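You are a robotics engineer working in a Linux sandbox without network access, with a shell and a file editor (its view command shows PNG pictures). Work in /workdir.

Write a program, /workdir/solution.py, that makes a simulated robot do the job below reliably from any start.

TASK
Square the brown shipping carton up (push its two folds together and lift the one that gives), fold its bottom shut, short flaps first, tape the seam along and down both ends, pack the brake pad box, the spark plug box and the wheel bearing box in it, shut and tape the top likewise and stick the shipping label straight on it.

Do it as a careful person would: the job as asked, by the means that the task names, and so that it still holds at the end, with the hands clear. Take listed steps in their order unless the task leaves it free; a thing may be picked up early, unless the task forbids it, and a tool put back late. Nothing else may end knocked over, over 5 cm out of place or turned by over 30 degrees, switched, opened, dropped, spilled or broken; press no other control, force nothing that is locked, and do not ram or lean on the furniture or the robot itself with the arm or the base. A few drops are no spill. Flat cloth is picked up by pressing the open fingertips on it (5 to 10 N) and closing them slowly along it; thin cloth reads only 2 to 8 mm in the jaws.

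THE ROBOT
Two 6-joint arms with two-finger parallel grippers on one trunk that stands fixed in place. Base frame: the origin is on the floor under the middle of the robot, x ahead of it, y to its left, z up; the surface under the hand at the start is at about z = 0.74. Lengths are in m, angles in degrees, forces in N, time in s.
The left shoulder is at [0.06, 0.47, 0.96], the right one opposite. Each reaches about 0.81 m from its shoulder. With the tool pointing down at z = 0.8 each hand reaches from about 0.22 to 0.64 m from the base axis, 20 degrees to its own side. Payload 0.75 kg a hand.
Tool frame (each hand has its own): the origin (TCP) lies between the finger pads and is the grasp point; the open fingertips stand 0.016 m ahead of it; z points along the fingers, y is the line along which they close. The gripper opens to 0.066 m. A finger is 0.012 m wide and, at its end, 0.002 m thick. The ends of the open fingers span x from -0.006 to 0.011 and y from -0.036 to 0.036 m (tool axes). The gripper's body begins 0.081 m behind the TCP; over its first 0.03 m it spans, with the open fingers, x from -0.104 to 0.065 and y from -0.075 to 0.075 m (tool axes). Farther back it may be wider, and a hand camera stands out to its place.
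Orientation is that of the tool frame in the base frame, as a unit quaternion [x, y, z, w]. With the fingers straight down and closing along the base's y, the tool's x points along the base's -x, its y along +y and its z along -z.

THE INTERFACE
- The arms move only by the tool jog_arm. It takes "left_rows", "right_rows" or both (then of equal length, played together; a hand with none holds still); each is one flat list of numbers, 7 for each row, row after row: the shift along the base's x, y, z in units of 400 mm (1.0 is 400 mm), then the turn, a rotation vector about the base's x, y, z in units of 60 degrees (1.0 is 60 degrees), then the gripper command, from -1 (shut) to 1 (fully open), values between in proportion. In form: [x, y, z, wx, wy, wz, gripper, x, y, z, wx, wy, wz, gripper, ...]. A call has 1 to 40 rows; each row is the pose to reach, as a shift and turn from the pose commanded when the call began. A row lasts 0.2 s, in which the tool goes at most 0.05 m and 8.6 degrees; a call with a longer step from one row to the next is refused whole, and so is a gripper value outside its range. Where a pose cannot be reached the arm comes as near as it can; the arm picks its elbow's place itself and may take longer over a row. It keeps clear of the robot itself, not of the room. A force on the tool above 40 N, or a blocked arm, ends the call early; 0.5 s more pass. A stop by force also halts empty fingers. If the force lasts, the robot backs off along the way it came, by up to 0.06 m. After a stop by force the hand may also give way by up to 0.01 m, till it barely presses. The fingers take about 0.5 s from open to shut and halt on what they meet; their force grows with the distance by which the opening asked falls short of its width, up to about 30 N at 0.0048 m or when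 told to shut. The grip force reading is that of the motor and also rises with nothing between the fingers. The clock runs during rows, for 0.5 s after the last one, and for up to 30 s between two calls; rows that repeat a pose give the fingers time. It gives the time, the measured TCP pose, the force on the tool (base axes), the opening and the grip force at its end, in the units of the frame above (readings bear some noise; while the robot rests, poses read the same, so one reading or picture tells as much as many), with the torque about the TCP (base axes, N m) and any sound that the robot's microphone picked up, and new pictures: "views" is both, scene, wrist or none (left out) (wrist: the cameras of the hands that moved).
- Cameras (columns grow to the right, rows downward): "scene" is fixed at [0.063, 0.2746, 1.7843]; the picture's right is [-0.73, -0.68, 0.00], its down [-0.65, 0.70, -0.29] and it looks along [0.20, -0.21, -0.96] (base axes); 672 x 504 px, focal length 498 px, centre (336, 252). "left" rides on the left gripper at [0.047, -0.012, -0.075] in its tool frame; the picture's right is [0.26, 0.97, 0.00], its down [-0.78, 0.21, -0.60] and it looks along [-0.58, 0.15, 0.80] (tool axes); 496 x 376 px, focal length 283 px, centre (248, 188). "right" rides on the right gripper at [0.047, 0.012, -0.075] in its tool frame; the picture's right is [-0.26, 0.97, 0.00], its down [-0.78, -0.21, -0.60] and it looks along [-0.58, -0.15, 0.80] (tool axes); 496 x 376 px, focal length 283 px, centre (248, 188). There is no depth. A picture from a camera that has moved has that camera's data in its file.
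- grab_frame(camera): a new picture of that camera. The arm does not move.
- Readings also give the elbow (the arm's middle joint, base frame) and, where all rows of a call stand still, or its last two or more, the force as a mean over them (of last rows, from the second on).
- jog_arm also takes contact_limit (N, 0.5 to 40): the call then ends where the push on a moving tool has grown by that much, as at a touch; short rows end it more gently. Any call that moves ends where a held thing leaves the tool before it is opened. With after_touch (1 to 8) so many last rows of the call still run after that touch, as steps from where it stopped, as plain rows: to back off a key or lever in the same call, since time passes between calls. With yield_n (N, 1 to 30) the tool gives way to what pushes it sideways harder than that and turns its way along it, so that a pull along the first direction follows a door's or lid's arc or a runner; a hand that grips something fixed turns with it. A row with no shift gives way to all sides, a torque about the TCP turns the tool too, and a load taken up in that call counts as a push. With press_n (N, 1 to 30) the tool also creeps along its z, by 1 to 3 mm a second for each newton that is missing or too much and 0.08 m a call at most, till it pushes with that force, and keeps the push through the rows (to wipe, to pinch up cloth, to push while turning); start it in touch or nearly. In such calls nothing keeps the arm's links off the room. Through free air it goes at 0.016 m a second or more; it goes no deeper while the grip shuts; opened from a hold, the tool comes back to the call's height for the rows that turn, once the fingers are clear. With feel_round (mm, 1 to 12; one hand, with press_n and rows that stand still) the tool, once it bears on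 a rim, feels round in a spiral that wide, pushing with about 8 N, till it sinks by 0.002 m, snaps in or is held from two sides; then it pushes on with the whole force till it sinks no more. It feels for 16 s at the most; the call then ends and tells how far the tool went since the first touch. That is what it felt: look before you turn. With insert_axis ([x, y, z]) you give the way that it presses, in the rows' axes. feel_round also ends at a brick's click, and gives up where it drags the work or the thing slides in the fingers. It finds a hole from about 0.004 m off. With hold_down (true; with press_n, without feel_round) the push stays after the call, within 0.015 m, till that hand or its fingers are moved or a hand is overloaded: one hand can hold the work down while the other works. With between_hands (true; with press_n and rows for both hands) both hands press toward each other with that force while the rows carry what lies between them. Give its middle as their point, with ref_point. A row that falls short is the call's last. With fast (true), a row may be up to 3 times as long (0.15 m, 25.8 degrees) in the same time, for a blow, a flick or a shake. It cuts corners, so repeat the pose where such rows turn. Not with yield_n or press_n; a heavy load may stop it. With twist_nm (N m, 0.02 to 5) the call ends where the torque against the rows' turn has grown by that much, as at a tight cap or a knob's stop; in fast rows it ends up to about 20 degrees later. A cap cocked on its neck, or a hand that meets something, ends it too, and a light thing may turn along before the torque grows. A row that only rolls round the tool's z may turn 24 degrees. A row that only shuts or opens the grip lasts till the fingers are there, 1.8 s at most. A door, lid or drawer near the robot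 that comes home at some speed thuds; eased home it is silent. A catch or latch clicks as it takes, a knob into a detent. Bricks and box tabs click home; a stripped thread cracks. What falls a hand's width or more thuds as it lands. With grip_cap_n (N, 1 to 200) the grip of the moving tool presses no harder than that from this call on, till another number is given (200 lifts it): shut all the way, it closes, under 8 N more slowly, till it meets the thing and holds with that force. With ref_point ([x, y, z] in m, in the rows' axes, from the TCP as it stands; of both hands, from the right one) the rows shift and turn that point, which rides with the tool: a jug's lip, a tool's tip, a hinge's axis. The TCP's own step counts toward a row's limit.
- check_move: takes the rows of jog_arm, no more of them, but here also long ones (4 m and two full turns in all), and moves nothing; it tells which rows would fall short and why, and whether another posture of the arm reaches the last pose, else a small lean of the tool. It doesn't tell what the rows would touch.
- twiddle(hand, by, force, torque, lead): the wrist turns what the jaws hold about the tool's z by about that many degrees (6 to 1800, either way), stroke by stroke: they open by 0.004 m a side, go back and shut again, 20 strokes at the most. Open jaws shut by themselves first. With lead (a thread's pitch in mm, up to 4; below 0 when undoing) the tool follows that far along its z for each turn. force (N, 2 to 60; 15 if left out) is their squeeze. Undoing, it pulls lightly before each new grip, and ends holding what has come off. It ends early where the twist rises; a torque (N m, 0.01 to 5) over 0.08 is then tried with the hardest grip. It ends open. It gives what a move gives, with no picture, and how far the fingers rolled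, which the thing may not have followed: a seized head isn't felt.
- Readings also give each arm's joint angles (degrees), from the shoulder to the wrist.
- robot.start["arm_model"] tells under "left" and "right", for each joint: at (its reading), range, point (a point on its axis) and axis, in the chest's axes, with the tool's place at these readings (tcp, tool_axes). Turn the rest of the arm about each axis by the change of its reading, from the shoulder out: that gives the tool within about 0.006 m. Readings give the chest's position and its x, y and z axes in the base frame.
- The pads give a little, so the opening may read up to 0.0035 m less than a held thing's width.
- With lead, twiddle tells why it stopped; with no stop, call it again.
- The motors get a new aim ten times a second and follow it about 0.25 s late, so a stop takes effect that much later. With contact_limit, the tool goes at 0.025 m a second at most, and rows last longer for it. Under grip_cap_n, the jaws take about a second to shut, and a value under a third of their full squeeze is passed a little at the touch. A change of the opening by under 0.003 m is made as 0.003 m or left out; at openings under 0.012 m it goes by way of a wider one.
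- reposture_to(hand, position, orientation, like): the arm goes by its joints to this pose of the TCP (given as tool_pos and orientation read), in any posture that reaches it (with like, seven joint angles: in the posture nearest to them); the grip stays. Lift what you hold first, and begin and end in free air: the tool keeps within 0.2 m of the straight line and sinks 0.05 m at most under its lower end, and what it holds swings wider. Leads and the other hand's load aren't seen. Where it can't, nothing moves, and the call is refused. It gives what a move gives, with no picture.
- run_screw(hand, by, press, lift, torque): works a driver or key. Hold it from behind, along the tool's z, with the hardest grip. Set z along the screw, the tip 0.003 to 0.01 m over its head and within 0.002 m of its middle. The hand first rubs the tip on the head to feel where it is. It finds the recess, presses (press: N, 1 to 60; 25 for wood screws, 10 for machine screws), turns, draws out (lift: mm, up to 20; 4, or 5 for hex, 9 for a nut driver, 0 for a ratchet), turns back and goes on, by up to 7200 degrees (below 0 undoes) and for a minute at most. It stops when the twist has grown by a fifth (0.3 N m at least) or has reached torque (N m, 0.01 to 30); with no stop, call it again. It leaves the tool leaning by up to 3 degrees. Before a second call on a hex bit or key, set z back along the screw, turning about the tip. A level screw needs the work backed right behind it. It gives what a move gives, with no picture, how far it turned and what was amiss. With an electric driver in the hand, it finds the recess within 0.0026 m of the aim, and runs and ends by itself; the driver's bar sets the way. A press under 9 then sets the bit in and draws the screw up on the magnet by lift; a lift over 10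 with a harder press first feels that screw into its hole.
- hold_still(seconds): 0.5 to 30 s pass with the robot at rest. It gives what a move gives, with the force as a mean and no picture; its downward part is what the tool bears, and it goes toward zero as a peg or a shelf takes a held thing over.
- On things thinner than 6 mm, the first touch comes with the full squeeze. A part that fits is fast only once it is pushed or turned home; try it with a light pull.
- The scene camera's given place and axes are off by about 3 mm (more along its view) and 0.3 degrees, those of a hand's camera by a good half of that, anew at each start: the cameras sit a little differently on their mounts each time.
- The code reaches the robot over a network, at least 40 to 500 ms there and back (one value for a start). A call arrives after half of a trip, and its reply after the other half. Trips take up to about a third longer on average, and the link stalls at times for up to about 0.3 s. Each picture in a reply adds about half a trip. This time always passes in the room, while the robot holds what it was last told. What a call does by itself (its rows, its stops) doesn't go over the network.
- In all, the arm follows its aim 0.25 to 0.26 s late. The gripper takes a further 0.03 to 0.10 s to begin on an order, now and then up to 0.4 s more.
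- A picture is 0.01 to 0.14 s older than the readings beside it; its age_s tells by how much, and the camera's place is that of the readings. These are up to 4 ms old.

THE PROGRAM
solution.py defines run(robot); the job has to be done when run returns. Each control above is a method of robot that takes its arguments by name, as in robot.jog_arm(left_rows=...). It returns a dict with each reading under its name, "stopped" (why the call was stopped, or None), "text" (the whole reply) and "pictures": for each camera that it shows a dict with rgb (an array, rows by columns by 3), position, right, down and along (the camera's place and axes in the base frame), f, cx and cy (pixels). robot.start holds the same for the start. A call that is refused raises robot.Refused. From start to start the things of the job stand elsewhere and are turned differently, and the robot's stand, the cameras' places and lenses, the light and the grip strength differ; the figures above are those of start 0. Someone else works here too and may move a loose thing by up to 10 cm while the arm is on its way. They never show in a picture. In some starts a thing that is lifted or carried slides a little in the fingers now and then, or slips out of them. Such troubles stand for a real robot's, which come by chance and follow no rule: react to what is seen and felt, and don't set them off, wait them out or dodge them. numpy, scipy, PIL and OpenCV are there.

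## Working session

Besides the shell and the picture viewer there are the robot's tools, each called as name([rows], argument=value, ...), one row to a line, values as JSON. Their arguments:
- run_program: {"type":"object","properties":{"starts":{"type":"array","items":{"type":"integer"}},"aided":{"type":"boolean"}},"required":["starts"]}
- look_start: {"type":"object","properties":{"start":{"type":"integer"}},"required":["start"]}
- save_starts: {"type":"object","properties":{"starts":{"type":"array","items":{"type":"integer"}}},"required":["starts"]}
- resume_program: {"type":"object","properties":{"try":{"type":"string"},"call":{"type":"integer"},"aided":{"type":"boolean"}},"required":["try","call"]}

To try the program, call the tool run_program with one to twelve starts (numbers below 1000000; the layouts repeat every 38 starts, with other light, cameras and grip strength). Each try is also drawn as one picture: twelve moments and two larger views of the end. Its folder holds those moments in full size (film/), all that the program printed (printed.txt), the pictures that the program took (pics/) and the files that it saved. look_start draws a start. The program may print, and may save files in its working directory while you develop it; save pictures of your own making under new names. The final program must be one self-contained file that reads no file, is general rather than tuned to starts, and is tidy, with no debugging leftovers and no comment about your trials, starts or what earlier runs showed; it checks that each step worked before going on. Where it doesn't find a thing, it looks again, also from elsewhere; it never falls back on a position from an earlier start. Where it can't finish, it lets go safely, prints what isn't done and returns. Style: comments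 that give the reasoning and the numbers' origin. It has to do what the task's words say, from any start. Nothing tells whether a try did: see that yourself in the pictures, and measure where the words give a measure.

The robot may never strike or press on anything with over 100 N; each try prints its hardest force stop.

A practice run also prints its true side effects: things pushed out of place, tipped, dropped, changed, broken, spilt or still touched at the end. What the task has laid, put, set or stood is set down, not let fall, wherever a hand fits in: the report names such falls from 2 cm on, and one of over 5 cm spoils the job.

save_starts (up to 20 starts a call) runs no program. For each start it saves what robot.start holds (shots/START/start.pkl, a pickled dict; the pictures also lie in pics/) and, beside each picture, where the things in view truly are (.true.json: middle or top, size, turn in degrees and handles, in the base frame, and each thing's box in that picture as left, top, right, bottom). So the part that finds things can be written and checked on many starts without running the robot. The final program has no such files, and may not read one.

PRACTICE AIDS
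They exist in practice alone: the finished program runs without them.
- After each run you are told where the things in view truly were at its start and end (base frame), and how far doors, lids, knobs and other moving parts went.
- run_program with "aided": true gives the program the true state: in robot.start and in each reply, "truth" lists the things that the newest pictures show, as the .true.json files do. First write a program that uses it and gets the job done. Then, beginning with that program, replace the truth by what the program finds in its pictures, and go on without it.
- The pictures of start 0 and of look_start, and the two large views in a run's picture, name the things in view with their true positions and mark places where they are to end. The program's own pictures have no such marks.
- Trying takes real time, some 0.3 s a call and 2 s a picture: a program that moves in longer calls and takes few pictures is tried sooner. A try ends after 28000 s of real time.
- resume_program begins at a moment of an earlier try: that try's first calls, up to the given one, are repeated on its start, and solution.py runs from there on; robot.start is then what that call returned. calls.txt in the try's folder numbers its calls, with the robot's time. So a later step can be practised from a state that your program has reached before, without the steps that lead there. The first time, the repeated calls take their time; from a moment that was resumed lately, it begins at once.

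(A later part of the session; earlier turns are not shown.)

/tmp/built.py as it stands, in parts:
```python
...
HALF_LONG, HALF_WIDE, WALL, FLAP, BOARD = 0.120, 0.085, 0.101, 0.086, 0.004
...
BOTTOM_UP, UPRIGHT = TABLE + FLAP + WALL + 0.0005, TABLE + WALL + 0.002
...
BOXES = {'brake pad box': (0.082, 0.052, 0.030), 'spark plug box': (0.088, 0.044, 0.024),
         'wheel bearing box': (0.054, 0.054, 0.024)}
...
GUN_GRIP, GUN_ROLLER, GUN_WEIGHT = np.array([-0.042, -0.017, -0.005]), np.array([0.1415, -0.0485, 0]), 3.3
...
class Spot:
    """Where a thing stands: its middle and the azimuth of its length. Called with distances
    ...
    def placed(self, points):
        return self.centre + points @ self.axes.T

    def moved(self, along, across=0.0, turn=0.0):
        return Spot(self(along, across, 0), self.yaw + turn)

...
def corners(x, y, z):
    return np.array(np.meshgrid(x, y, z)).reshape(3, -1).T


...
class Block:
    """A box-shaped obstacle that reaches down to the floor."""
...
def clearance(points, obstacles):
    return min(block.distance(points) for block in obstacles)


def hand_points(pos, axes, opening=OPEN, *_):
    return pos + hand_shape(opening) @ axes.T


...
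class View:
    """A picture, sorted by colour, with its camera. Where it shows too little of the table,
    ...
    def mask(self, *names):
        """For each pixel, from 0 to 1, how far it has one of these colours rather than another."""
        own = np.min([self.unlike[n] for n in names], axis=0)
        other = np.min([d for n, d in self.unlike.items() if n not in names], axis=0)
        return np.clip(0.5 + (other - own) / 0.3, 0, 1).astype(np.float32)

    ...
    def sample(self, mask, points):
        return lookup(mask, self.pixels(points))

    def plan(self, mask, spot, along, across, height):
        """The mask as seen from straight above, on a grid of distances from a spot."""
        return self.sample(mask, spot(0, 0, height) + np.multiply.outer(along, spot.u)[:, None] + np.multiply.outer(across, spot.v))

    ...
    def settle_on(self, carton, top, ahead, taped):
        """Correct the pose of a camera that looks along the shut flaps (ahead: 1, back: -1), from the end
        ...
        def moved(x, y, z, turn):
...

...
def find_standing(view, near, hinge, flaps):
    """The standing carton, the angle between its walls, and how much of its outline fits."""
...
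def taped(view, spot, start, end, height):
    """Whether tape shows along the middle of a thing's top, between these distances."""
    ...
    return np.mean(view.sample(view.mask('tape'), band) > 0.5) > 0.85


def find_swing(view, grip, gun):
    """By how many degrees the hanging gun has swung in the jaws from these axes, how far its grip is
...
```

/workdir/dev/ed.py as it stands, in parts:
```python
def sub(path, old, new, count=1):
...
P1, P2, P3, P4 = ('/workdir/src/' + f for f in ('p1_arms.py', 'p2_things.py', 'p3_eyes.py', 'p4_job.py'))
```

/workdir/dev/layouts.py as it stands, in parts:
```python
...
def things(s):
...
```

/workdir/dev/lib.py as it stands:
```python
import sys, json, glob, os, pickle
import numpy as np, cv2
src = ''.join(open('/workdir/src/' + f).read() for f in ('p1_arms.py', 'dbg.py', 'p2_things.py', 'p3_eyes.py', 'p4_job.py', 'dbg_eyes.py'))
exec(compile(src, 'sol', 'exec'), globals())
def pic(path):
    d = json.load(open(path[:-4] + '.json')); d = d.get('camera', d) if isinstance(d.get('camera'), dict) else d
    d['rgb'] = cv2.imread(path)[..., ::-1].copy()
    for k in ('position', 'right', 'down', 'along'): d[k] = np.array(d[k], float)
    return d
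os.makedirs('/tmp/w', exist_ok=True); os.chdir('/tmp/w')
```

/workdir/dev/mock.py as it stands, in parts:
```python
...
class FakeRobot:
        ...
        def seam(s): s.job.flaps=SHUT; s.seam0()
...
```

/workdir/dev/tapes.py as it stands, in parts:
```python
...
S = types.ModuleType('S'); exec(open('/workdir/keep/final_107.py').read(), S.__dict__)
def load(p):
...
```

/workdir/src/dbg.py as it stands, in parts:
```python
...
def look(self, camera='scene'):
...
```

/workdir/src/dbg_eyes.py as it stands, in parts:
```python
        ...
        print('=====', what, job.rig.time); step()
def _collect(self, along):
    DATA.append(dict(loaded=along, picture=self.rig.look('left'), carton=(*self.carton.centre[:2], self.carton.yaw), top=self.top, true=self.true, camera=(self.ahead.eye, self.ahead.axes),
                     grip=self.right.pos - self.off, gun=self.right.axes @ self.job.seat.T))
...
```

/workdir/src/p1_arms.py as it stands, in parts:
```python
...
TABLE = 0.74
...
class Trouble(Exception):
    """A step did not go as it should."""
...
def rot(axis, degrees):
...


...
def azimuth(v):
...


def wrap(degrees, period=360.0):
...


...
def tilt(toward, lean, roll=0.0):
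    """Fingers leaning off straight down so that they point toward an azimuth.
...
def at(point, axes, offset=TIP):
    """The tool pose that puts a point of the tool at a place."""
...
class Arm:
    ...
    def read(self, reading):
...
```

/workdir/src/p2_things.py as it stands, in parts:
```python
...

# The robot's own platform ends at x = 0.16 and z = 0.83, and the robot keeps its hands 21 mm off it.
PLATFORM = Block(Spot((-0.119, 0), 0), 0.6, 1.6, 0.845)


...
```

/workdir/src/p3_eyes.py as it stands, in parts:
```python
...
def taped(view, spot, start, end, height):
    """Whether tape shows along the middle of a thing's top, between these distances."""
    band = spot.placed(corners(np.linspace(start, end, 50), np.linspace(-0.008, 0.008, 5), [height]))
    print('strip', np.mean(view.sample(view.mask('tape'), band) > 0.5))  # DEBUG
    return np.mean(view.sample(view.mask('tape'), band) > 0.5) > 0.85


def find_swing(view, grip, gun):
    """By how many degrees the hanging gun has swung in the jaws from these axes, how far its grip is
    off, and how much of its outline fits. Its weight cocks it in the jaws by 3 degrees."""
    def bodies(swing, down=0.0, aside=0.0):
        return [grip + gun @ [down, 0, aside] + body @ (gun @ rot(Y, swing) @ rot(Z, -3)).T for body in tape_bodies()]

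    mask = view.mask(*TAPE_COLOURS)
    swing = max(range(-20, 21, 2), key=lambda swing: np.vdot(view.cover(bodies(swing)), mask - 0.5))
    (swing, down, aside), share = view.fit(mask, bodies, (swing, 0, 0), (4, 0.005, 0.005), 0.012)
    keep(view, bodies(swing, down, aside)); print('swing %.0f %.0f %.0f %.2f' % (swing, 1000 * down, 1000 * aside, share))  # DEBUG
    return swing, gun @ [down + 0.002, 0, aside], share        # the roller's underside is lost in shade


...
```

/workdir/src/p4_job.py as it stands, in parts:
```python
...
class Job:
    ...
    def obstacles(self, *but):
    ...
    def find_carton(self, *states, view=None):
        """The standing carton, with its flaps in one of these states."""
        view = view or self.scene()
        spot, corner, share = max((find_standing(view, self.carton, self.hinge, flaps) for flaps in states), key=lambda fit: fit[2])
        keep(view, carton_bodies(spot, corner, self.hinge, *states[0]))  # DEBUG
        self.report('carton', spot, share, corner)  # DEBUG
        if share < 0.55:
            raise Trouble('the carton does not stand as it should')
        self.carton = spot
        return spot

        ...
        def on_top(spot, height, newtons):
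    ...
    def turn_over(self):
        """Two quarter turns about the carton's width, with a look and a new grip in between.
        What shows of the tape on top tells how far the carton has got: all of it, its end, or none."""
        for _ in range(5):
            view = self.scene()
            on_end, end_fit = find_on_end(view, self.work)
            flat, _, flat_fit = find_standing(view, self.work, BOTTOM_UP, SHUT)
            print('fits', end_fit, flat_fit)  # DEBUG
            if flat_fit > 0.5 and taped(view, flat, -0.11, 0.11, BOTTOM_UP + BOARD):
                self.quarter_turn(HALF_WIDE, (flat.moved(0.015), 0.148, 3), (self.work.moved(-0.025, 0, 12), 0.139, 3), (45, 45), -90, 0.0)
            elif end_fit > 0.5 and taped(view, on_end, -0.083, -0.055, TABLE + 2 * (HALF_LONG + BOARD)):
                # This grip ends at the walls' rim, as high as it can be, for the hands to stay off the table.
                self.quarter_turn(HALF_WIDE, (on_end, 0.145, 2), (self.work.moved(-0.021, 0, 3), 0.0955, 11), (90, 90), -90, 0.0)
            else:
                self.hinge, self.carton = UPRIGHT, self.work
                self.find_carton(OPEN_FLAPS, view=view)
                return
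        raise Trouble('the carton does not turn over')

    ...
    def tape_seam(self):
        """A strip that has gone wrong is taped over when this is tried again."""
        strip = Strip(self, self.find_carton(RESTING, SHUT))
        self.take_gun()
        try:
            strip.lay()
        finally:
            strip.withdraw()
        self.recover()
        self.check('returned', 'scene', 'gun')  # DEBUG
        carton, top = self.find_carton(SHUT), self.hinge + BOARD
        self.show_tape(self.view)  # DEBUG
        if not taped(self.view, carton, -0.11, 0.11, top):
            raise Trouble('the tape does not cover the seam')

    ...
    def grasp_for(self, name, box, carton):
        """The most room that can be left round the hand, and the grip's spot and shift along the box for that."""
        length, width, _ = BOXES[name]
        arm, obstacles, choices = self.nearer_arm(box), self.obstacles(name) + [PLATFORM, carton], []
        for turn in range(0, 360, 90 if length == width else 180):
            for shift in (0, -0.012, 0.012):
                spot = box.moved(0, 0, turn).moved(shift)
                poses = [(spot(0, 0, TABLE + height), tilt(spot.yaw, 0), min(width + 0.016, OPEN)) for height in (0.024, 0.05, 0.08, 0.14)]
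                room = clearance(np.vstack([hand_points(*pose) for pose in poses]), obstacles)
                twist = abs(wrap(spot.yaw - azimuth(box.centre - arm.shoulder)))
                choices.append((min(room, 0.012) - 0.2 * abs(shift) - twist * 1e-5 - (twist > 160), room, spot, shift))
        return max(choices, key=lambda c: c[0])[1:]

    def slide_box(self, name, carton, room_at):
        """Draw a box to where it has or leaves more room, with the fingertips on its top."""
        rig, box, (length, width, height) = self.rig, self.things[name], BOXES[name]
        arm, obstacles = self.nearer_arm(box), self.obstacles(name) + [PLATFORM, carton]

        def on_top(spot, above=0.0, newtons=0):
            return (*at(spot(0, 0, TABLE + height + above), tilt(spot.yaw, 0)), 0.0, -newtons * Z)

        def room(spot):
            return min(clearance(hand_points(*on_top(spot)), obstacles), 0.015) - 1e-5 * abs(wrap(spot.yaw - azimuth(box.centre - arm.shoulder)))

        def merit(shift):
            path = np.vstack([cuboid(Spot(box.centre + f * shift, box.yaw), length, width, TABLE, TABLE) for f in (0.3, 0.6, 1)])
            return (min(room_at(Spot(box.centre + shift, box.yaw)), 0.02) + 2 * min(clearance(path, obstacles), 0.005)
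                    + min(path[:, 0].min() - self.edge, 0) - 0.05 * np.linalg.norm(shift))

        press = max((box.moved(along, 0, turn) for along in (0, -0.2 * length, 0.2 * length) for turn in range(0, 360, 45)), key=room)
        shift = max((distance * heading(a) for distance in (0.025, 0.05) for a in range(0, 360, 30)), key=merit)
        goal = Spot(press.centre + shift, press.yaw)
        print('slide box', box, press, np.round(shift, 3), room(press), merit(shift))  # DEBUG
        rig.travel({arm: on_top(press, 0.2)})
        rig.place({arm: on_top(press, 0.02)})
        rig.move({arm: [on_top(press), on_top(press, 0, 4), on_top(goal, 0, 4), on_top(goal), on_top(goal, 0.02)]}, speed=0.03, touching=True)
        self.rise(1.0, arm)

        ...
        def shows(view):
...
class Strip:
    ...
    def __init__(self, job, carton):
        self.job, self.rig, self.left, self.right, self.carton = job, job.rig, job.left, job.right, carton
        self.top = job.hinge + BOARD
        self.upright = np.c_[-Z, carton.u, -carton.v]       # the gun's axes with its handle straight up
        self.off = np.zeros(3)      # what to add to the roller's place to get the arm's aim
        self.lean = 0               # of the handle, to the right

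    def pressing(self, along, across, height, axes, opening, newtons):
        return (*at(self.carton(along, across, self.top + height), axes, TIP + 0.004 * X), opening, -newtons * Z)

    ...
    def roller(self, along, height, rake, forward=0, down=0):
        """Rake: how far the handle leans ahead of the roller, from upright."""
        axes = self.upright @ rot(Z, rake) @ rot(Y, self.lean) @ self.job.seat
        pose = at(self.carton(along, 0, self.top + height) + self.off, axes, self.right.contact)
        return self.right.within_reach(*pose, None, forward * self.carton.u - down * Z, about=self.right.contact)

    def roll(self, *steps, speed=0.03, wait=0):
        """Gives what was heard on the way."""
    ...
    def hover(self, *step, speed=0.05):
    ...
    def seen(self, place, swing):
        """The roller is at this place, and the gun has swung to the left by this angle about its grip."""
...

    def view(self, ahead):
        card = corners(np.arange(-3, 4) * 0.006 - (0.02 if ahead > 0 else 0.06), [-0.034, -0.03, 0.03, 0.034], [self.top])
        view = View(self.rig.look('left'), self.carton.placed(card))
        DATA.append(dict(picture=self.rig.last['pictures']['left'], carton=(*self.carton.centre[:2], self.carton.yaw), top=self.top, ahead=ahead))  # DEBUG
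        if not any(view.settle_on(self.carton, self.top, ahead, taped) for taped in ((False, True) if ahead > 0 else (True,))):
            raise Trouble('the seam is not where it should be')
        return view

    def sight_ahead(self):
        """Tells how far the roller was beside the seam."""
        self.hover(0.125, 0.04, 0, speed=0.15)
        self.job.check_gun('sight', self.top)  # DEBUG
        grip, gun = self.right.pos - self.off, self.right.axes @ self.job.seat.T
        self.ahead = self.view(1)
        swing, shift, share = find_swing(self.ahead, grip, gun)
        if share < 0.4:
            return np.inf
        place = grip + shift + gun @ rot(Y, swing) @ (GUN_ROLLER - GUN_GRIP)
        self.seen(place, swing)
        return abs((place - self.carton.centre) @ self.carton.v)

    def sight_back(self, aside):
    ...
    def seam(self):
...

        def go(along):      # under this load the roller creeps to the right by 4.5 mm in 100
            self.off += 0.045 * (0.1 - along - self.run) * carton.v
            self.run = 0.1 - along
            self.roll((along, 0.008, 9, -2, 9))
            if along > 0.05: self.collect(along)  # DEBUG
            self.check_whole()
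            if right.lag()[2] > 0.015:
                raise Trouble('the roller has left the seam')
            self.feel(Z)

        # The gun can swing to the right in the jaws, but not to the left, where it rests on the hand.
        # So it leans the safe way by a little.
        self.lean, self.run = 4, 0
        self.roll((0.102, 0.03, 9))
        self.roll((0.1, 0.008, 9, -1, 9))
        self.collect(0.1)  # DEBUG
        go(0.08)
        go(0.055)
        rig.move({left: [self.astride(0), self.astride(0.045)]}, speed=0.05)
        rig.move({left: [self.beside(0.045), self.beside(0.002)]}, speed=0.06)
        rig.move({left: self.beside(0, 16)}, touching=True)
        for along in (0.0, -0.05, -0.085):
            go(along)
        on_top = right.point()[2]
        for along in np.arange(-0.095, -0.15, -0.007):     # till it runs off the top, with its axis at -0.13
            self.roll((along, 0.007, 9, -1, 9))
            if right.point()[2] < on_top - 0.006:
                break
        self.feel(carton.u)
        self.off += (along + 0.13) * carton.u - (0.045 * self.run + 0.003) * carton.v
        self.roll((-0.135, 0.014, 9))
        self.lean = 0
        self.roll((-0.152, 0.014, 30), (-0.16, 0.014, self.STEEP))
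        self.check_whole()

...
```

View /tmp/m.png

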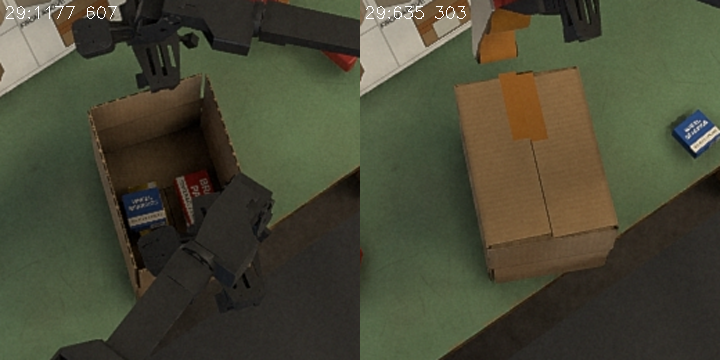

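```bash
cd /workdir; cat /tmp/l.py 2>/dev/null | head -20; cat > /tmp/b.py <<'E'
exec(open('/workdir/dev/lib.py').read())
keep=lambda *a:None
D=pickle.load(open('/tmp/loaded.pkl','rb')); print(len(D), D[0].keys())
import io, contextlib
out=[]
for d in D:
    if d['true'] is None: continue
    c=Spot(d['carton'][:2],d['carton'][2]); top=d['top']
    card=corners(np.arange(-3,4)*0.006-0.02,[-0.034,-0.03,0.03,0.034],[top])
    v=View(d['picture'],c.placed(card)); v.eye,v.axes=d['camera']
    with contextlib.redirect_stdout(io.StringIO()):
        swing,shift,share=find_swing(v,d['grip'],d['gun'])
        place=d['grip']+shift+d['gun']@rot(Y,swing)@(GUN_ROLLER-GUN_GRIP); a=(place-c.centre)@c.v
        v2=View(d['picture'],c.placed(card)); ok=v2.settle_on(c,top,1,False)
        swing2,shift,share2=find_swing(v2,d['grip'],d['gun'])
        place=d['grip']+shift+d['gun']@rot(Y,swing2)@(GUN_ROLLER-GUN_GRIP); b=(place-c.centre)@c.v
    out.append((d['loaded'],1000*d['true'][1],1000*a,share,ok,1000*b,share2))
    print(d.get('start'),'%.3f true %4.0f | old cam %4.0f %.2f sw %.0f| %s %4.0f %.2f'%(d['loaded'],1000*d['true'][1],1000*a,share,swing,ok,1000*b,share2))
o=np.array(out,float)
for u in (0.1,0.08,0.055):
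    k=o[o[:,0]==u]; print(u,len(k),'old',np.mean(k[:,2]-k[:,1]).round(1),np.std(k[:,2]-k[:,1]).round(1),'new',np.mean(k[:,5]-k[:,1]).round(1),np.std(k[:,5]-k[:,1]).round(1),k[:,4].mean())
E
python /tmp/b.py
```

```text
import sys; sys.path.insert(0,'/workdir/dev')
from lib import *
import pickle, glob
L=[]
for f in sorted(glob.glob('/workdir/runs/108_start*/data.pkl')):
    for d in pickle.load(open(f,'rb')):
        if 'loaded' in d: d['n']=f.split('start')[1].split('/')[0]; L.append(d)
pickle.dump(L,open('/tmp/loaded.pkl','wb')); print(len(L))
ims=[]
for d in [d for d in L if d['loaded']==0.055][::2][:6]+[d for d in L if d['loaded']==0.08][4:20:8]:
    im=np.ascontiguousarray(np.asarray(d['picture']['rgb'])[::-1,::-1,::-1]); im=cv2.resize(im,None,fx=0.7,fy=0.7,interpolation=cv2.INTER_AREA)
    cv2.putText(im,'%s u%.0f v%.0f'%(d['n'],1000*d['true'][0],1000*d['true'][1]),(4,250),0,0.55,(255,255,255),1); ims.append(im)
cv2.imwrite('/tmp/m.png',np.vstack([np.hstack(ims[i:i+4]) for i in range(0,8,4)]))
62 dict_keys(['loaded', 'picture', 'carton', 'top', 'true', 'camera', 'grip', 'gun', 'n'])
None 0.100 true    1 | old cam   -1 0.80 sw -2| True   -2 0.80
None 0.080 true   -7 | old cam   -7 0.58 sw -5| True   -7 0.62
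None 0.055 true  -10 | old cam   -9 0.57 sw -4| True  -17 0.37
None 0.100 true   -1 | old cam   -0 0.70 sw -2| True   -1 0.69
None 0.080 true   -2 | old cam    2 0.68 sw -1| True    1 0.69
None 0.100 true    0 | old cam    1 0.65 sw -3| True    1 0.60
None 0.080 true   -3 | old cam   -1 0.64 sw -4| True   -1 0.63
None 0.055 true   -2 | old cam   -1 0.61 sw -4| True   -5 0.36
None 0.100 true   -4 | old cam   -1 0.73 sw -4| True   -1 0.69
None 0.080 true   -8 | old cam   -4 0.69 sw -4| True   -5 0.66
None 0.055 true   -7 | old cam   -5 0.65 sw -6| True   -9 0.41
None 0.100 true    5 | old cam    5 0.71 sw 2| True    4 0.70
None 0.080 true    3 | old cam    6 0.68 sw 2| True    5 0.71
None 0.055 true    6 | old cam    8 0.63 sw 1| True    4 0.41
None 0.100 true   -6 | old cam   -4 0.68 sw -2| True   -6 0.67
None 0.080 true   -7 | old cam   -3 0.62 sw -2| True   -7 0.65
None 0.055 true   -4 | old cam   -4 0.61 sw -5| True   -9 0.48
None 0.100 true   -4 | old cam   -2 0.68 sw -1| True   -2 0.65
None 0.080 true   -9 | old cam   -5 0.60 sw -3| True   -6 0.59
None 0.055 true  -11 | old cam   -8 0.62 sw -4| True  -14 0.39
None 0.100 true   -4 | old cam   -2 0.73 sw -1| True   -4 0.69
None 0.080 true   -6 | old cam   -3 0.65 sw -1| True   -6 0.65
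None 0.055 true   -8 | old cam   -6 0.62 sw -3| True  -11 0.44
None 0.100 true   -4 | old cam   -3 0.65 sw -2| True   -3 0.62
None 0.080 true   -8 | old cam   -9 0.55 sw -5| True   -9 0.53
None 0.055 true   -8 | old cam   -7 0.46 sw -4| True  -13 0.38
None 0.100 true   -2 | old cam   -1 0.65 sw -3| True   -1 0.65
None 0.080 true  -10 | old cam   -8 0.52 sw -5| True   -9 0.49
None 0.055 true  -12 | old cam   -9 0.61 sw -4| True  -16 0.40
None 0.100 true   -2 | old cam    2 0.75 sw -1| True    1 0.73
None 0.080 true   -2 | old cam    1 0.74 sw -1| True    2 0.72
None 0.055 true    1 | old cam    3 0.60 sw -2| True    4 0.58
None 0.100 true   -4 | old cam   -2 0.70 sw -2| True   -3 0.71
None 0.080 true   -6 | old cam   -2 0.71 sw -2| True   -4 0.71
None 0.055 true   -6 | old cam   -5 0.64 sw -4| True   -9 0.49
None 0.100 true   -1 | old cam    1 0.71 sw -1| True    0 0.71
None 0.080 true    1 | old cam    2 0.63 sw -1| True    2 0.63
None 0.055 true    1 | old cam    2 0.60 sw -1| True   -5 0.42
None 0.100 true   -4 | old cam   -3 0.71 sw -2| True   -4 0.68
None 0.080 true   -8 | old cam   -5 0.64 sw -2| True   -7 0.65
None 0.055 true   -6 | old cam   -5 0.57 sw -3| True  -10 0.45
None 0.100 true    6 | old cam    8 0.68 sw 1| True    7 0.67
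None 0.080 true    8 | old cam    8 0.69 sw 1| True    8 0.68
None 0.055 true    7 | old cam    7 0.67 sw 0| True    6 0.65
None 0.100 true   -4 | old cam   -2 0.76 sw -0| True   -4 0.74
None 0.080 true   -2 | old cam   -1 0.63 sw -1| True   -4 0.66
None 0.055 true   -2 | old cam   -1 0.60 sw -1| True   -7 0.50
None 0.100 true   -3 | old cam    1 0.65 sw 1| True    0 0.64
None 0.080 true    2 | old cam    4 0.62 sw 1| True    4 0.63
None 0.055 true    1 | old cam    3 0.56 sw -1| True    3 0.57
None 0.100 true   -3 | old cam   -0 0.63 sw -0| True    1 0.59
None 0.080 true   -3 | old cam   -1 0.62 sw -0| True   -0 0.64
None 0.055 true   -1 | old cam   -1 0.58 sw -3| True   -6 0.39
None 0.100 true   -7 | old cam   -4 0.65 sw -2| True   -4 0.65
None 0.080 true  -10 | old cam  -10 0.51 sw -6| True  -10 0.52
None 0.055 true  -12 | old cam  -11 0.53 sw -6| True  -11 0.53
None 0.100 true   -5 | old cam   -3 0.52 sw -3| True   -4 0.51
None 0.080 true   -5 | old cam   -3 0.56 sw -3| True   -2 0.55
None 0.055 true   -4 | old cam   -3 0.61 sw -4| True   -3 0.60
None 0.100 true   -6 | old cam   -4 0.68 sw -3| True   -6 0.68
None 0.080 true   -7 | old cam   -5 0.68 sw -3| True  -10 0.50
None 0.055 true   -8 | old cam   -7 0.62 sw -5| True  -13 0.47
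0.1 21 old 1.7 1.1 new 1.0 1.5 1.0
0.08 21 old 2.2 1.4 new 1.0 1.7 1.0
0.055 20 old 1.4 0.9 new -2.7 2.8 1.0
```

```bash
cd /workdir; cat dev/vstat.py; python dev/vstat.py 105 106 108 | tail -32
```

```text
import re, glob, sys, numpy as np
rows = []
for f in sorted(sum((glob.glob(f'/workdir/runs/{r}_start*/printed.txt') for r in sys.argv[1:]), [])):
    cur = None; stage = ''
    for l in open(f):
        if l.startswith('====='): stage = l.split()[3][0] if 'tape' in l else ''
        m = re.match(r'-- (.*?) \| rol (\S+) (\S+) (\S+) \| F (\S+) (\S+) (\S+) \| TRUE (\S+) (\S+) (\S+) psi (\S+) hv (\S+) t(\d+)', l)
        if not m: continue
        k = m.group(1); vals = list(map(float, m.groups()[1:]))
        if k == 'sight': cur = {'n': f.split('/')[-2].replace('_start', ':') + stage}
        if cur is None: continue
        cur[k] = vals
        if k.startswith('-85'): rows.append(cur)
keys = ['sight', '102 30 9', '100 8 9 -1 9', '55 8 9 -2 9', '0 8 9 -2 9', '-50 8 9 -2 9', '-85 8 9 -2 9']
A = np.array([[r[k] for k in keys] for r in rows])
if __name__ == '__main__':
    print(len(A)); np.set_printoptions(precision=1, suppress=True, linewidth=200)
    for name, j in (('true v', 7), ('read v', 1), ('hv', 10), ('t', 11), ('true u', 6)): print(name, A[..., j].mean(0), A[..., j].std(0))
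    D = A[..., 7] - A[..., 1]; D = D - D[:, :1]; print('true-read', D.mean(0), D.std(0))
    for r, a in sorted(zip(rows, A), key=lambda x: x[1][-1, 7]):
        if abs(a[-1, 7]) > 8: print(r['n'], 'v', a[:, 7], 'read', a[:, 1] - a[0, 1], 'hv', a[[0, 1, 2, -1], 10], 't', a[[0, 1, 2, -1], 11], 'psi', a[[1, 2, -1], 9])
69
true v [-2.1  1.4 -1.3 -1.8 -0.8  0.7  2.1] [3.2 3.1 3.7 5.5 6.  6.6 6.6]
read v [-5.1 -1.6  0.3  1.4  3.7  5.4  7.1] [6.3 5.  5.5 4.9 5.  4.9 5.1]
hv [ -9.3 -17.4 -16.2 -12.7 -10.3  -8.7  -6.8] [7.1 4.2 4.4 4.8 5.1 5.1 5.3]
t [91.8 94.7 93.7 92.7 92.5 92.5 92.3] [1.8 1.4 1.6 2.1 2.2 2.2 2. ]
true u [119.3  97.5  92.5  43.8 -12.6 -62.4 -97.3] [3.8 4.6 4.6 4.5 4.3 4.3 4.5]
true-read [ 0.   0.  -4.6 -6.1 -7.5 -7.7 -8. ] [ 0.   7.9  8.9  9.8 10.  10.1 10.3]
108:29b v [ -4.  -4.  -7. -12. -15. -15. -15.] read [ 0. 16. 19. 22. 23. 24. 28.] hv [-18. -14. -13. -12.] t [93. 93. 92. 89.] psi [8. 8. 7.]
106:1b v [  0.   0.  -5. -13. -14. -13. -12.] read [ 0. 11. 15. 13. 15. 17. 17.] hv [-11. -12. -13.  -7.] t [93. 93. 92. 89.] psi [8. 9. 9.]
106:29t v [  2.   0.  -5.  -9.  -8.  -8. -11.] read [ 0. 11. 15. 14. 15. 16. 16.] hv [-21. -22. -18. -15.] t [96. 95. 93. 91.] psi [9. 8. 8.]
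108:29b v [ -7.  -3.  -5.  -4. -10. -12. -11.] read [ 0.  3.  4.  7.  9. 12. 13.] hv [-15. -13. -14. -10.] t [92. 93. 92. 90.] psi [8. 8. 8.]
108:1b v [ -2.   1.   1. -10. -10. -11.  -9.] read [ 0. -1.  2.  0.  3.  3.  5.] hv [-10. -14. -12.  -6.] t [92. 93. 93. 89.] psi [7. 9. 8.]
106:30b v [-2.  2.  0.  4.  4.  6.  9.] read [ 0. -1. -1.  3.  5.  5.  7.] hv [ -2. -20. -20.  -9.] t [90. 96. 95. 94.] psi [10.  9.  8.]
108:1041b v [-3.  7.  6.  7.  6.  7.  9.] read [0. 0. 3. 4. 6. 8. 9.] hv [ -3. -19. -20. -12.] t [90. 96. 96. 95.] psi [9. 8. 7.]
106:34t v [ 1.  7.  7.  4.  8.  7. 10.] read [ 0. -2.  2.  0.  3.  4.  5.] hv [ -3. -21. -20. -12.] t [91. 97. 96. 95.] psi [8. 7. 6.]
106:31b v [ 0.  3.  5.  6.  8.  9. 11.] read [ 0.  5.  6.  9. 10. 12. 13.] hv [ -8. -16. -19.  -8.] t [92. 95. 95. 94.] psi [8. 8. 8.]
105:12b v [ 3.  7.  7.  9. 10. 14. 12.] read [ 0.  4.  5.  7. 12. 14. 16.] hv [ -1. -15. -16.  -3.] t [91. 95. 95. 94.] psi [9. 9. 8.]
105:26t v [-4.  9.  6.  8. 11. 13. 12.] read [ 0.  3. 10. 11. 15. 17. 19.] hv [-13. -26. -22.  -9.] t [92. 98. 97. 95.] psi [9. 9. 7.]
108:1032b v [-1.  5.  5.  6.  4.  7. 12.] read [ 0.  4.  3.  6.  6.  7. 11.] hv [ -9. -12. -15.  -4.] t [92. 95. 95. 94.] psi [ 9. 10.  9.]
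105:28b v [-1.  3.  5.  7.  9. 12. 13.] read [ 0.  0.  3.  5. 10. 12. 16.] hv [ -9. -24. -23. -13.] t [92. 97. 97. 97.] psi [8. 8. 8.]
105:26b v [-5.  1. -1.  4.  6. 10. 14.] read [ 0. -4.  0.  4.  6.  9. 13.] hv [-10. -16. -17.   4.] t [91. 94. 94. 92.] psi [9. 9. 9.]
105:26t v [-1. 10.  9. 10. 14. 18. 16.] read [ 0.  0.  1.  4.  7. 11. 11.] hv [ -6. -25. -25. -12.] t [91. 99. 98. 97.] psi [8. 8. 8.]
```

```bash
cd /workdir; cat dev/tapes.py; cat dev/ed.py
```

```text
#!/usr/bin/env python3
"""tapes.py RUN [starts] : the seam after each taping (bottom, top), rectified -> /tmp/m.png"""
import sys, glob, json, cv2, numpy as np, types
S = types.ModuleType('S'); exec(open('/workdir/keep/final_107.py').read(), S.__dict__)
def load(p):
    c = json.load(open(p[:-4] + '.json')); c = c['camera'] if isinstance(c.get('camera'), dict) else c
    return {**c, 'rgb': cv2.imread(p)[..., ::-1].copy()}
def one(d):
    P = sorted(glob.glob(d + '/pics/*.png'), key=lambda p: int(p.split('/')[-1].split('_')[0])); k = [p.split('_')[-1][0] for p in P]; out = []
    for i in range(20, len(P)):
        if k[i] == 's' and k[i - 1] == 'l' and k[i - 2] == 'l':
            c = load(P[i]); v = S.View(c)
            (spot, _, share), h = max(((S.find_standing(v, S.Spot((0.35, 0), -21), h, S.SHUT), h) for h in ([S.BOTTOM_UP] if not out else [S.BOTTOM_UP, S.UPRIGHT])), key=lambda f: f[0][2])
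            a, b = np.meshgrid(np.arange(310), np.arange(84)); Q = spot(0, 0, h + 0.004) + (a[..., None] - 170) * 0.001 * spot.u - (b[..., None] - 46) * 0.001 * spot.v
            px = v.pixels(Q).astype('f4'); im = cv2.remap(c['rgb'][..., ::-1].copy(), px[..., 0], px[..., 1], cv2.INTER_CUBIC)
            cv2.putText(im, d.split('start')[-1] + ' ' + P[i].split('/')[-1][:3] + (' bottom' if h == S.BOTTOM_UP else ' top'), (64, 13), 0, 0.45, (255, 255, 255), 1); out.append(im)
    return out
if __name__ == '__main__':
    from multiprocessing import Pool
    D = [d for d in sorted(glob.glob(f'/workdir/runs/{sys.argv[1]}_start*')) if len(sys.argv) < 3 or d.split('start')[-1] in sys.argv[2:]]
    ims = sum(Pool(6).map(one, D), []); cols = min(4, len(ims)); ims += [ims[0] * 0] * (-len(ims) % cols)
    cv2.imwrite('/tmp/m.png', np.vstack([np.hstack(ims[i:i + cols]) for i in range(0, len(ims), cols)]))
def sub(path, old, new, count=1):
    s = open(path).read(); assert s.count(old) >= 1, (path, old[:60]); assert count != 1 or s.count(old) == 1, ('multi', old[:60])
    open(path, 'w').write(s.replace(old, new))
P1, P2, P3, P4 = ('/workdir/src/' + f for f in ('p1_arms.py', 'p2_things.py', 'p3_eyes.py', 'p4_job.py'))
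```

```bash
cd /workdir; nproc; cat > /tmp/c.py <<'E'
import sys; sys.path.insert(0,'/workdir/dev')
from tapes import *
def one(d):
    P = sorted(glob.glob(d + '/pics/*.png'), key=lambda p: int(p.split('/')[-1].split('_')[0])); k = [p.split('_')[-1][0] for p in P]; out = []
    for i in range(20, len(P)):
        if k[i] == 's' and k[i - 1] == 'l' and k[i - 2] == 'l':
            c = load(P[i]); v = S.View(c)
            (spot, _, share), h = max(((S.find_standing(v, S.Spot((0.35, 0), -21), h, S.SHUT), h) for h in ([S.BOTTOM_UP] if not out else [S.BOTTOM_UP, S.UPRIGHT])), key=lambda f: f[0][2])
            us=np.arange(-0.13,0.1301,0.004); pl=(v.plan(v.mask('tape'),spot,us,np.linspace(-0.008,0.008,5),h+0.004)>0.5).mean(1)
            out.append(d[-4:]+' '+''.join(str(min(9,int(10*x))) for x in pl))
    return out
from multiprocessing import Pool
print('     '+''.join('|' if abs(abs(u)-0.11)<0.001 else ' ' for u in np.arange(-0.13,0.1301,0.004)))
for l in sum(Pool(6).map(one, sorted(glob.glob('/workdir/runs/107_start*'))),[]): print(l)
E
python /tmp/c.py
```

```text
2
          |                                                      |     
1026 999999999999999999999999999999999999999999999999999999999999999200
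1026 999999999999999999999999999999999999999999999999999999999960000000
1027 899999999999999999999999999999999999999999999999999999999999999900
1027 899999999999999999999999999999999999999999999999999999999999999800
1028 996999999999999999999999999999999999999999999999999999999999999900
1028 996999999999999999999999999999999999999999999999999999999999999900
1029 999999999999999999999999999999999999999999999999999999999999999800
1029 998999999999999999999999999999999999999999999999999999999999999900
1030 999999999999999999999999999999999999999999999999999999999999999600
1030 696999999999999999999999999999999999999999999999999999999999999920
1031 998999999999999999999999999999999999999999999999999999999999999800
1031 999999999999999999999999999999999999999999999999999999999999999900
1032 006999999999999999999999999999999999999999999999999999999999999980
1032 000000000000469999999999999999999999999999999999999999999999999990
1033 996999999999999999999999999999999999999999999999999999999999999600
1033 998999999999999999999999999999999999999999999999999999999999999900
1034 004999999999999999999999999999999999999999999999999999999999999940
1034 004999999999999999999999999999999999999999999999999999999999999940
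1035 999999999999999999999999999999999999999999999999999999999999999900
1035 000802200000000000000000000000000000000000000000000000000000000000
1035 999999999999999999999999999999999999999999999999999999999999999900
1036 999999999999999999999999999999999999999999999999999999999999999900
1036 000000000004699999999999999620000000066999999999999999999999999900
1036 000000000004699999999999999600000000068999999999999999999999999800
1037 999999999999999999999999999999999999999999999999999999999999999900
1037 000400000000000000000000000000000222002000000000000000000000000000
1037 999999999999999999999999999999999999999999999999999999999999999900
```

```bash
cd /workdir; grep -h "^strip" runs/10[568]_start*/printed.txt | awk '{printf "%.2f\n",$2}' | sort -n | uniq -c | tr '\n' ';'; cat > /tmp/e.py <<'E'
exec(open('/workdir/dev/ed.py').read())
sub(P4, "        if share < 0.55:\n            raise Trouble('the carton does not stand as it should')", "        if share < 0.45:        # a third of the outline may be lost against the table's rim and the floor\n            raise Trouble('the carton does not stand as it should')")
# strict tape check
sub(P3, '''    """Whether tape shows along the middle of a thing's top, between these distances."""''', '''    """The share of the middle line of a thing's top, between these distances, on which tape shows."""''')
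sub(P3, "    return np.mean(view.sample(view.mask('tape'), band) > 0.5) > 0.85", "    return np.mean(view.sample(view.mask('tape'), band) > 0.5)")
sub(P4, "taped(view, flat, -0.11, 0.11, BOTTOM_UP + BOARD):", "taped(view, flat, -0.11, 0.11, BOTTOM_UP + BOARD) > 0.85:")
sub(P4, "TABLE + 2 * (HALF_LONG + BOARD)):\n                # This grip", "TABLE + 2 * (HALF_LONG + BOARD)) > 0.85:\n                # This grip")
sub(P4, "if not taped(self.view, carton, -0.11, 0.11, top):", "if taped(self.view, carton, -0.112, 0.112, top) < 0.97:")
# closed loop on the roller
sub(P4, "        self.lean = 0               # of the handle, to the right\n", "        self.lean = 0               # of the handle, to the right\n        self.aside = 0.0            # how far left of the seam the roller is aimed\n        self.camera = None          # the left camera's pose while that hand stands astride the seam\n")
sub(P4, "pose = at(self.carton(along, 0, self.top + height) + self.off,", "pose = at(self.carton(along, self.aside, self.top + height) + self.off,")
sub(P4, '''    def view(self, ahead):
        card = corners(np.arange(-3, 4) * 0.006 - (0.02 if ahead > 0 else 0.06), [-0.034, -0.03, 0.03, 0.034], [self.top])
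        view = View(self.rig.look('left'), self.carton.placed(card))
''', '''    def picture(self, ahead):
        card = corners(np.arange(-3, 4) * 0.006 - (0.02 if ahead > 0 else 0.06), [-0.034, -0.03, 0.03, 0.034], [self.top])
        return View(self.rig.look('left'), self.carton.placed(card))

    def view(self, ahead):
        view = self.picture(ahead)
''')
sub(P4, '''    def sight_ahead(self):
        """Tells how far the roller was beside the seam."""
        self.hover(0.125, 0.04, 0, speed=0.15)
        self.job.check_gun('sight', self.top)  # DEBUG
        grip, gun = self.right.pos - self.off, self.right.axes @ self.job.seat.T
        self.ahead = self.view(1)
        swing, shift, share = find_swing(self.ahead, grip, gun)
        if share < 0.4:
            return np.inf
        place = grip + shift + gun @ rot(Y, swing) @ (GUN_ROLLER - GUN_GRIP)
        self.seen(place, swing)
        return abs((place - self.carton.centre) @ self.carton.v)
''', '''    def roller_ahead(self, view):
        return find_swing(view, self.right.pos - self.off, self.right.axes @ self.job.seat.T)

    def sight_ahead(self):
        """Tells how far the roller was beside the seam."""
        self.hover(0.125, 0.04, 0, speed=0.15)
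        self.job.check_gun('sight', self.top)  # DEBUG
        view = self.view(1)
        self.camera = view.eye, view.axes
        place, swing, share = self.roller_ahead(view)
        if share < 0.4:
            return np.inf
        self.seen(place, swing)
        return abs((place - self.carton.centre) @ self.carton.v)

    def steer(self):
        """Under load the roller creeps off the seam by up to 13 mm. It takes some 20 mm of its way
        to follow the hand back, so only a part of that is made up at a time."""
        view = self.picture(1)
        view.eye, view.axes = self.camera       # the gun now hides the end of the carton
        place, _, share = self.roller_ahead(view)
        if share > 0.4:
            self.aside -= 0.7 * np.clip((place - self.carton.centre) @ self.carton.v - 0.0015, -0.015, 0.015)
        print('steer %.0f -> %.0f' % (1000 * (place - self.carton.centre) @ self.carton.v, 1000 * self.aside))  # DEBUG
''')
sub(P4, '''        def go(along):      # under this load the roller creeps to the right by 4.5 mm in 100
            self.off += 0.045 * (0.1 - along - self.run) * carton.v
            self.run = 0.1 - along
            self.roll((along, 0.008, 9, -2, 9))
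            if along > 0.05: self.collect(along)  # DEBUG
''', '''        def go(along):
            self.aside += 0.001     # on average, the roller creeps to the right
            self.roll((along, 0.008, 9, -2, 9))
''')
sub(P4, '''        self.lean, self.run = 4, 0
        self.roll((0.102, 0.03, 9))
        self.roll((0.1, 0.008, 9, -1, 9))
        self.collect(0.1)  # DEBUG
        go(0.08)
        go(0.055)
''', '''        self.lean = 4
        # On the corner itself, the roller would prise the jaws open; from 40 mm past it, the tape would tear.
        self.roll((0.111, 0.03, 9))
        self.roll((0.109, 0.008, 9, -1, 9))
        for along in (0.085, 0.055):
            go(along)
            self.steer()
''')
sub(P4, "        self.off += (along + 0.13) * carton.u - (0.045 * self.run + 0.003) * carton.v\n        self.roll((-0.135, 0.014, 9))\n        self.lean = 0\n",
        "        self.off += (along + 0.13) * carton.u - 0.003 * carton.v\n        self.aside = 0.0\n        self.roll((-0.135, 0.014, 9))\n        self.lean = 0\n")
sub(P3, '''    """By how many degrees the hanging gun has swung in the jaws from these axes, how far its grip is
    off, and how much of its outline fits. Its weight cocks it in the jaws by 3 degrees."""''', '''    """Where the roller of the hanging gun is, by how many degrees the gun has swung in the jaws from
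    these axes, and how much of its outline fits. Its weight cocks it in the jaws by 3 degrees."""''')
sub(P3, "    return swing, gun @ [down + 0.002, 0, aside], share        # the roller's underside is lost in shade",
        "    down += 0.002       # the roller's underside is lost in shade\n    return grip + gun @ ([down, 0, aside] + rot(Y, swing) @ (GUN_ROLLER - GUN_GRIP)), swing, share")
# the arms' feet
sub(P2, '''# The robot's own platform ends at x = 0.16 and z = 0.83, and the robot keeps its hands 21 mm off it.
PLATFORM = Block(Spot((-0.119, 0), 0), 0.6, 1.6, 0.845)
''', '''# The robot's own platform ends at x = 0.16 and z = 0.83, and the arms' feet stand on it.
# The robot keeps its hands 21 mm off these.
PLATFORM = [Block(Spot((-0.119, 0), 0), 0.6, 1.6, 0.845)] + [Block(Spot((0.06, y), 0), 0.23, 0.17, 0.93) for y in (-0.47, 0.47)]
''')
sub(P4, "self.obstacles(name) + [PLATFORM, carton]", "self.obstacles(name) + PLATFORM + [carton]", 2)
sub(P4, '''            return (*at(spot(0, 0, TABLE + height + above), tilt(spot.yaw, 0)), 0.0, -newtons * Z)
''', '''            """Near the platform, the hand leans away from it as far as the pads still grip."""
            axes = rot(Y, np.interp(box.centre[0], [0.25, 0.29], [11, 0])) @ tilt(spot.yaw, 0)
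            return (*at(spot(0, 0, TABLE + height + above), axes), 0.0, -newtons * Z)
''')
sub(P4, '''            return min(clearance(hand_points(*on_top(spot)), obstacles), 0.015) - 1e-5 * abs(wrap(spot.yaw - azimuth(box.centre - arm.shoulder)))
''', '''            return (min(clearance(hand_points(*on_top(spot)), obstacles), 0.015) - 0.1 * np.linalg.norm(spot.centre - box.centre)
                    - 1e-5 * abs(wrap(spot.yaw - azimuth(box.centre - arm.shoulder))))
''')
sub(P4, '''        press = max((box.moved(along, 0, turn) for along in (0, -0.2 * length, 0.2 * length) for turn in range(0, 360, 45)), key=room)
''', '''        press = max((box.moved(along * length, across * width, turn) for along in (0, -0.2, 0.2) for across in (0, -0.2, 0.2)
                     for turn in range(0, 360, 30)), key=room)
''')
s=open('/workdir/src/dbg_eyes.py').read(); open('/workdir/src/dbg_eyes.py','w').write(s[:s.index('def _collect')])
E
python /tmp/e.py; grep -n "=====\|Trying\|slide box\|grasp\|SEE wheel" runs/108_start1/printed.txt | tail -22 | cut -c1-150; cat dev/mock.py | head -30
```

```text
     27 0.00;      2 0.01;      1 0.02;      1 0.03;      3 0.04;      1 0.06;      1 0.07;      1 0.12;      1 0.21;      1 0.24;      1 0.30;      2 0.32;      1 0.33;      2 0.34;      3 0.35;      1 0.36;      1 0.37;      2 0.38;      1 0.40;      2 0.41;      4 0.42;      3 0.43;      5 0.44;      1 0.46;      1 0.99;    133 1.00;176:Trying to pack the brake pad box: stopped in row 6 (left hand): the held thing left the tool; the commanded pose is now the measured one.
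184:grasp left 0.019 (0.3237,0.3500,-61.9) 0
195:===== pack the spark plug box 998.6
199:grasp left -0.017 (0.2276,0.2778,266.6) 0
200:slide box (0.2276,0.2778,86.6) (0.2276,0.2778,176.6) [0.05 0.   0.  ] 0.013654567544900843 0.027499999999999997
204:grasp left 0.016 (0.2735,0.2750,-94.3) 0
215:===== pack the wheel bearing box 1094.0
218:SEE wheel  (0.2240,-0.3435,-84.0) 0.97 err 1 -3 0 
219:grasp right 0.01 (0.2240,-0.3435,186.0) 0
222:Trying to pack the wheel bearing box: the hand missed the box.
227:SEE wheel  (0.2223,-0.4271,-82.9) 0.95 err 0 -2 0 
228:grasp right -0.011 (0.2342,-0.4256,7.1) 0.012
229:slide box (0.2223,-0.4271,-82.9) (0.2236,-0.4378,97.1) [0.025 0.    0.   ] 0.0022812117187658333 0.02234105883393602
232:Trying to pack the wheel bearing box: a hand does not get to its place.
237:SEE wheel  (0.2224,-0.4271,-83.1) 0.95 err 0 -2 -0 
238:grasp right -0.011 (0.2343,-0.4257,6.9) 0.012
239:slide box (0.2224,-0.4271,-83.1) (0.2237,-0.4378,96.9) [0.025 0.    0.   ] 0.0022263890935069206 0.022470930783892194
242:Trying to pack the wheel bearing box: a hand does not get to its place.
247:SEE wheel  (0.2224,-0.4271,-83.3) 0.95 err 0 -2 -0 
248:grasp right -0.011 (0.2343,-0.4257,6.7) 0.012
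249:slide box (0.2224,-0.4271,-83.3) (0.2236,-0.4378,96.7) [0.025 0.    0.   ] 0.002234457398314462 0.022533959382381584
252:Trying to pack the wheel bearing box: a hand does not get to its place.
"""offline kinematic check: load the debug build with an ideal rig and ideal eyes"""
import sys, pickle, numpy as np, types, os, subprocess
sys.path.insert(0,'/workdir/dev')
src=''.join(open('/workdir/src/'+f).read() for f in ['p1_arms.py','dbg.py','p2_things.py','p3_eyes.py','p4_job.py','dbg_eyes.py'])
open('/tmp/built.py','w').write(src); sys.path.insert(0,'/tmp')
import built as S
from built import *
from layouts import things
def pic(s,cam='scene'):
    d=pickle.load(open(f'/workdir/shots/{s}/start.pkl','rb'))['pictures'][cam]; return {k:np.array(v) if k!='f' else v for k,v in d.items()}
def load(p):
    import json; d=json.load(open(p.replace('.png','.json'))); d={k:np.array(v) if isinstance(v,list) else v for k,v in d.items()}; d['rgb']=cv2.imread(p)[...,::-1].copy(); return d
def flat_of(T):
    for k,d in (('',0.085),(' back wall',-0.085),(' left wall',0.12),(' right wall',-0.12)):
        n='brown shipping carton'+k
        if n in T:
            yaw=next(T[m]['yaw'] for m in ('brown shipping carton','brown shipping carton inside') if m in T)
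            return Spot(T[n]['centre'],yaw).moved(d)
def known(T):
    o={n:Spot(T[n]['centre'],T[n]['yaw']) for n in BOXES}; o['label']=Spot(T['shipping label']['centre'],T['shipping label']['yaw']+90)
    if 'red tape gun' in T: o['gun']=Spot(T['red tape gun']['centre'],T['red tape gun']['yaw'])
    return o
GUNS={3:(447,-349,-5),9:(507,-256,6),10:(384,-381,11),11:(520,-352,25),13:(472,-318,-5),15:(385,-331,10),16:(479,-383,-1),20:(470,-500,30),25:(604,-359,-14),32:(410,-352,0),35:(486,-377,21)}
EDGES={**{s:0.25 for s in (2,7,8,12,16,22,25,29,30,31,33,34,35,37)},19:0.3}
class FakeRobot:
    def __init__(s,n): s.start=pickle.load(open(f'/workdir/shots/{n}/start.pkl','rb'))
    def reposture_to(s,**k): raise RuntimeError('reposture')
S.DATA.append({}); LOG=[]; LEAN={}; SW=[0]; SWING=float(os.environ.get('SWING',0))
def play(self,wanted,options):
    n=len(next(iter(wanted.values())))
```

```bash
cd /workdir; cat > /tmp/s.py <<'E'
exec(open('/workdir/dev/lib.py').read())
import io, contextlib
class R: start=pickle.load(open('/workdir/shots/0/start.pkl','rb'))
job=Job(R()); moves=[]
job.rig.travel=job.rig.place=lambda *a,**k:None
job.rig.move=lambda p,**k: moves.append(p)
carton=Spot((0.35,0),-21); walls=Block(carton,0.25,0.18,UPRIGHT+FLAP); job.edge=0.2
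rng=np.random.default_rng(0)
for i in range(36):
    name=list(BOXES)[i%3]; box=Spot((rng.uniform(0.215,0.26),rng.choice([-1,1])*rng.uniform(0.2,0.58)),rng.uniform(-90,90)); job.things={name:box}; s=name[:5]+str(box)
    for k in range(3):
        room,spot,al=job.grasp_for(name,box,walls); s+=' | grasp %.0f'%(1000*room)
        if room>0.004: break
        f=io.StringIO()
        with contextlib.redirect_stdout(f): job.slide_box(name,walls,lambda p: job.grasp_for(name,p,walls)[0])
        w=list(moves[-2].values())[0]; d=w[2][0]-w[1][0]; s+=' slide room %.0f by %s'%(1000*float(f.getvalue().split()[-2]),np.round(1000*d[:2]))
        box=job.things[name]=Spot(box.centre+d,box.yaw)
    print(s)
E
python /tmp/s.py
```

```text
brake(0.2437,0.2156,-87.0) | grasp -4 slide room 14 by [50.  0.] | grasp 24
spark(0.2516,-0.5468,19.2) | grasp 15
wheel(0.2478,0.5553,56.9) | grasp 15
brake(0.2151,0.5258,-84.0) | grasp -34 slide room 2 by [50.  0.] | grasp 7
spark(0.2478,0.5280,7.5) | grasp 14
wheel(0.2285,-0.3606,-84.9) | grasp -5 slide room 15 by [25.  0.] | grasp 20
brake(0.2206,-0.4459,20.8) | grasp -16 slide room 13 by [50.  0.] | grasp 23
spark(0.2323,0.5789,86.6) | grasp -13 slide room 15 by [50.  0.] | grasp 25
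wheel(0.2458,0.4616,-20.0) | grasp 9
brake(0.2211,0.4742,4.6) | grasp -12 slide room 13 by [50.  0.] | grasp 26
spark(0.2290,-0.5380,78.1) | grasp -19 slide room 13 by [50.  0.] | grasp 19
wheel(0.2311,-0.4172,-32.1) | grasp -6 slide room 14 by [25.  0.] | grasp 19
brake(0.2417,0.3488,70.2) | grasp -5 slide room 15 by [50.  0.] | grasp 32
spark(0.2252,-0.4368,-74.9) | grasp -26 slide room 11 by [50.  0.] | grasp 15
wheel(0.2525,-0.2910,67.8) | grasp 20
brake(0.2176,0.3277,-62.9) | grasp -27 slide room 15 by [50.  0.] | grasp 14
spark(0.2353,0.2876,-80.6) | grasp -12 slide room 15 by [50.  0.] | grasp 26
wheel(0.2332,0.2754,-73.7) | grasp 19
brake(0.2411,0.4554,-54.1) | grasp -2 slide room 15 by [50.  0.] | grasp 35
spark(0.2574,-0.3387,-71.0) | grasp 0 slide room 15 by [25.  0.] | grasp 22
wheel(0.2433,0.3673,81.8) | grasp 9
brake(0.2375,0.3616,21.6) | grasp 17
spark(0.2598,0.3748,46.4) | grasp 16
wheel(0.2374,0.4011,51.4) | grasp 0 slide room 14 by [50.  0.] | grasp 40
brake(0.2337,-0.4702,77.8) | grasp -17 slide room 14 by [50.  0.] | grasp 24
spark(0.2202,0.4770,76.9) | grasp -31 slide room 6 by [50.  0.] | grasp 10
wheel(0.2586,0.5282,86.6) | grasp 14
brake(0.2581,-0.2565,85.1) | grasp 0 slide room 15 by [25.  0.] | grasp 25
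spark(0.2550,-0.3824,-48.2) | grasp 9
wheel(0.2511,0.5509,-42.1) | grasp 10
brake(0.2393,0.5538,-82.7) | grasp -10 slide room 15 by [50.  0.] | grasp 31
spark(0.2479,-0.4335,-84.9) | grasp -4 slide room 15 by [50.  0.] | grasp 40
wheel(0.2474,-0.4880,2.3) | grasp 15
brake(0.2568,-0.2251,61.4) | grasp 4 slide room 15 by [25.  0.] | grasp 23
spark(0.2180,0.3635,83.9) | grasp -26 slide room 14 by [50.  0.] | grasp 10
wheel(0.2403,-0.2984,-46.5) | grasp 0 slide room 15 by [50.  0.] | grasp 40
```

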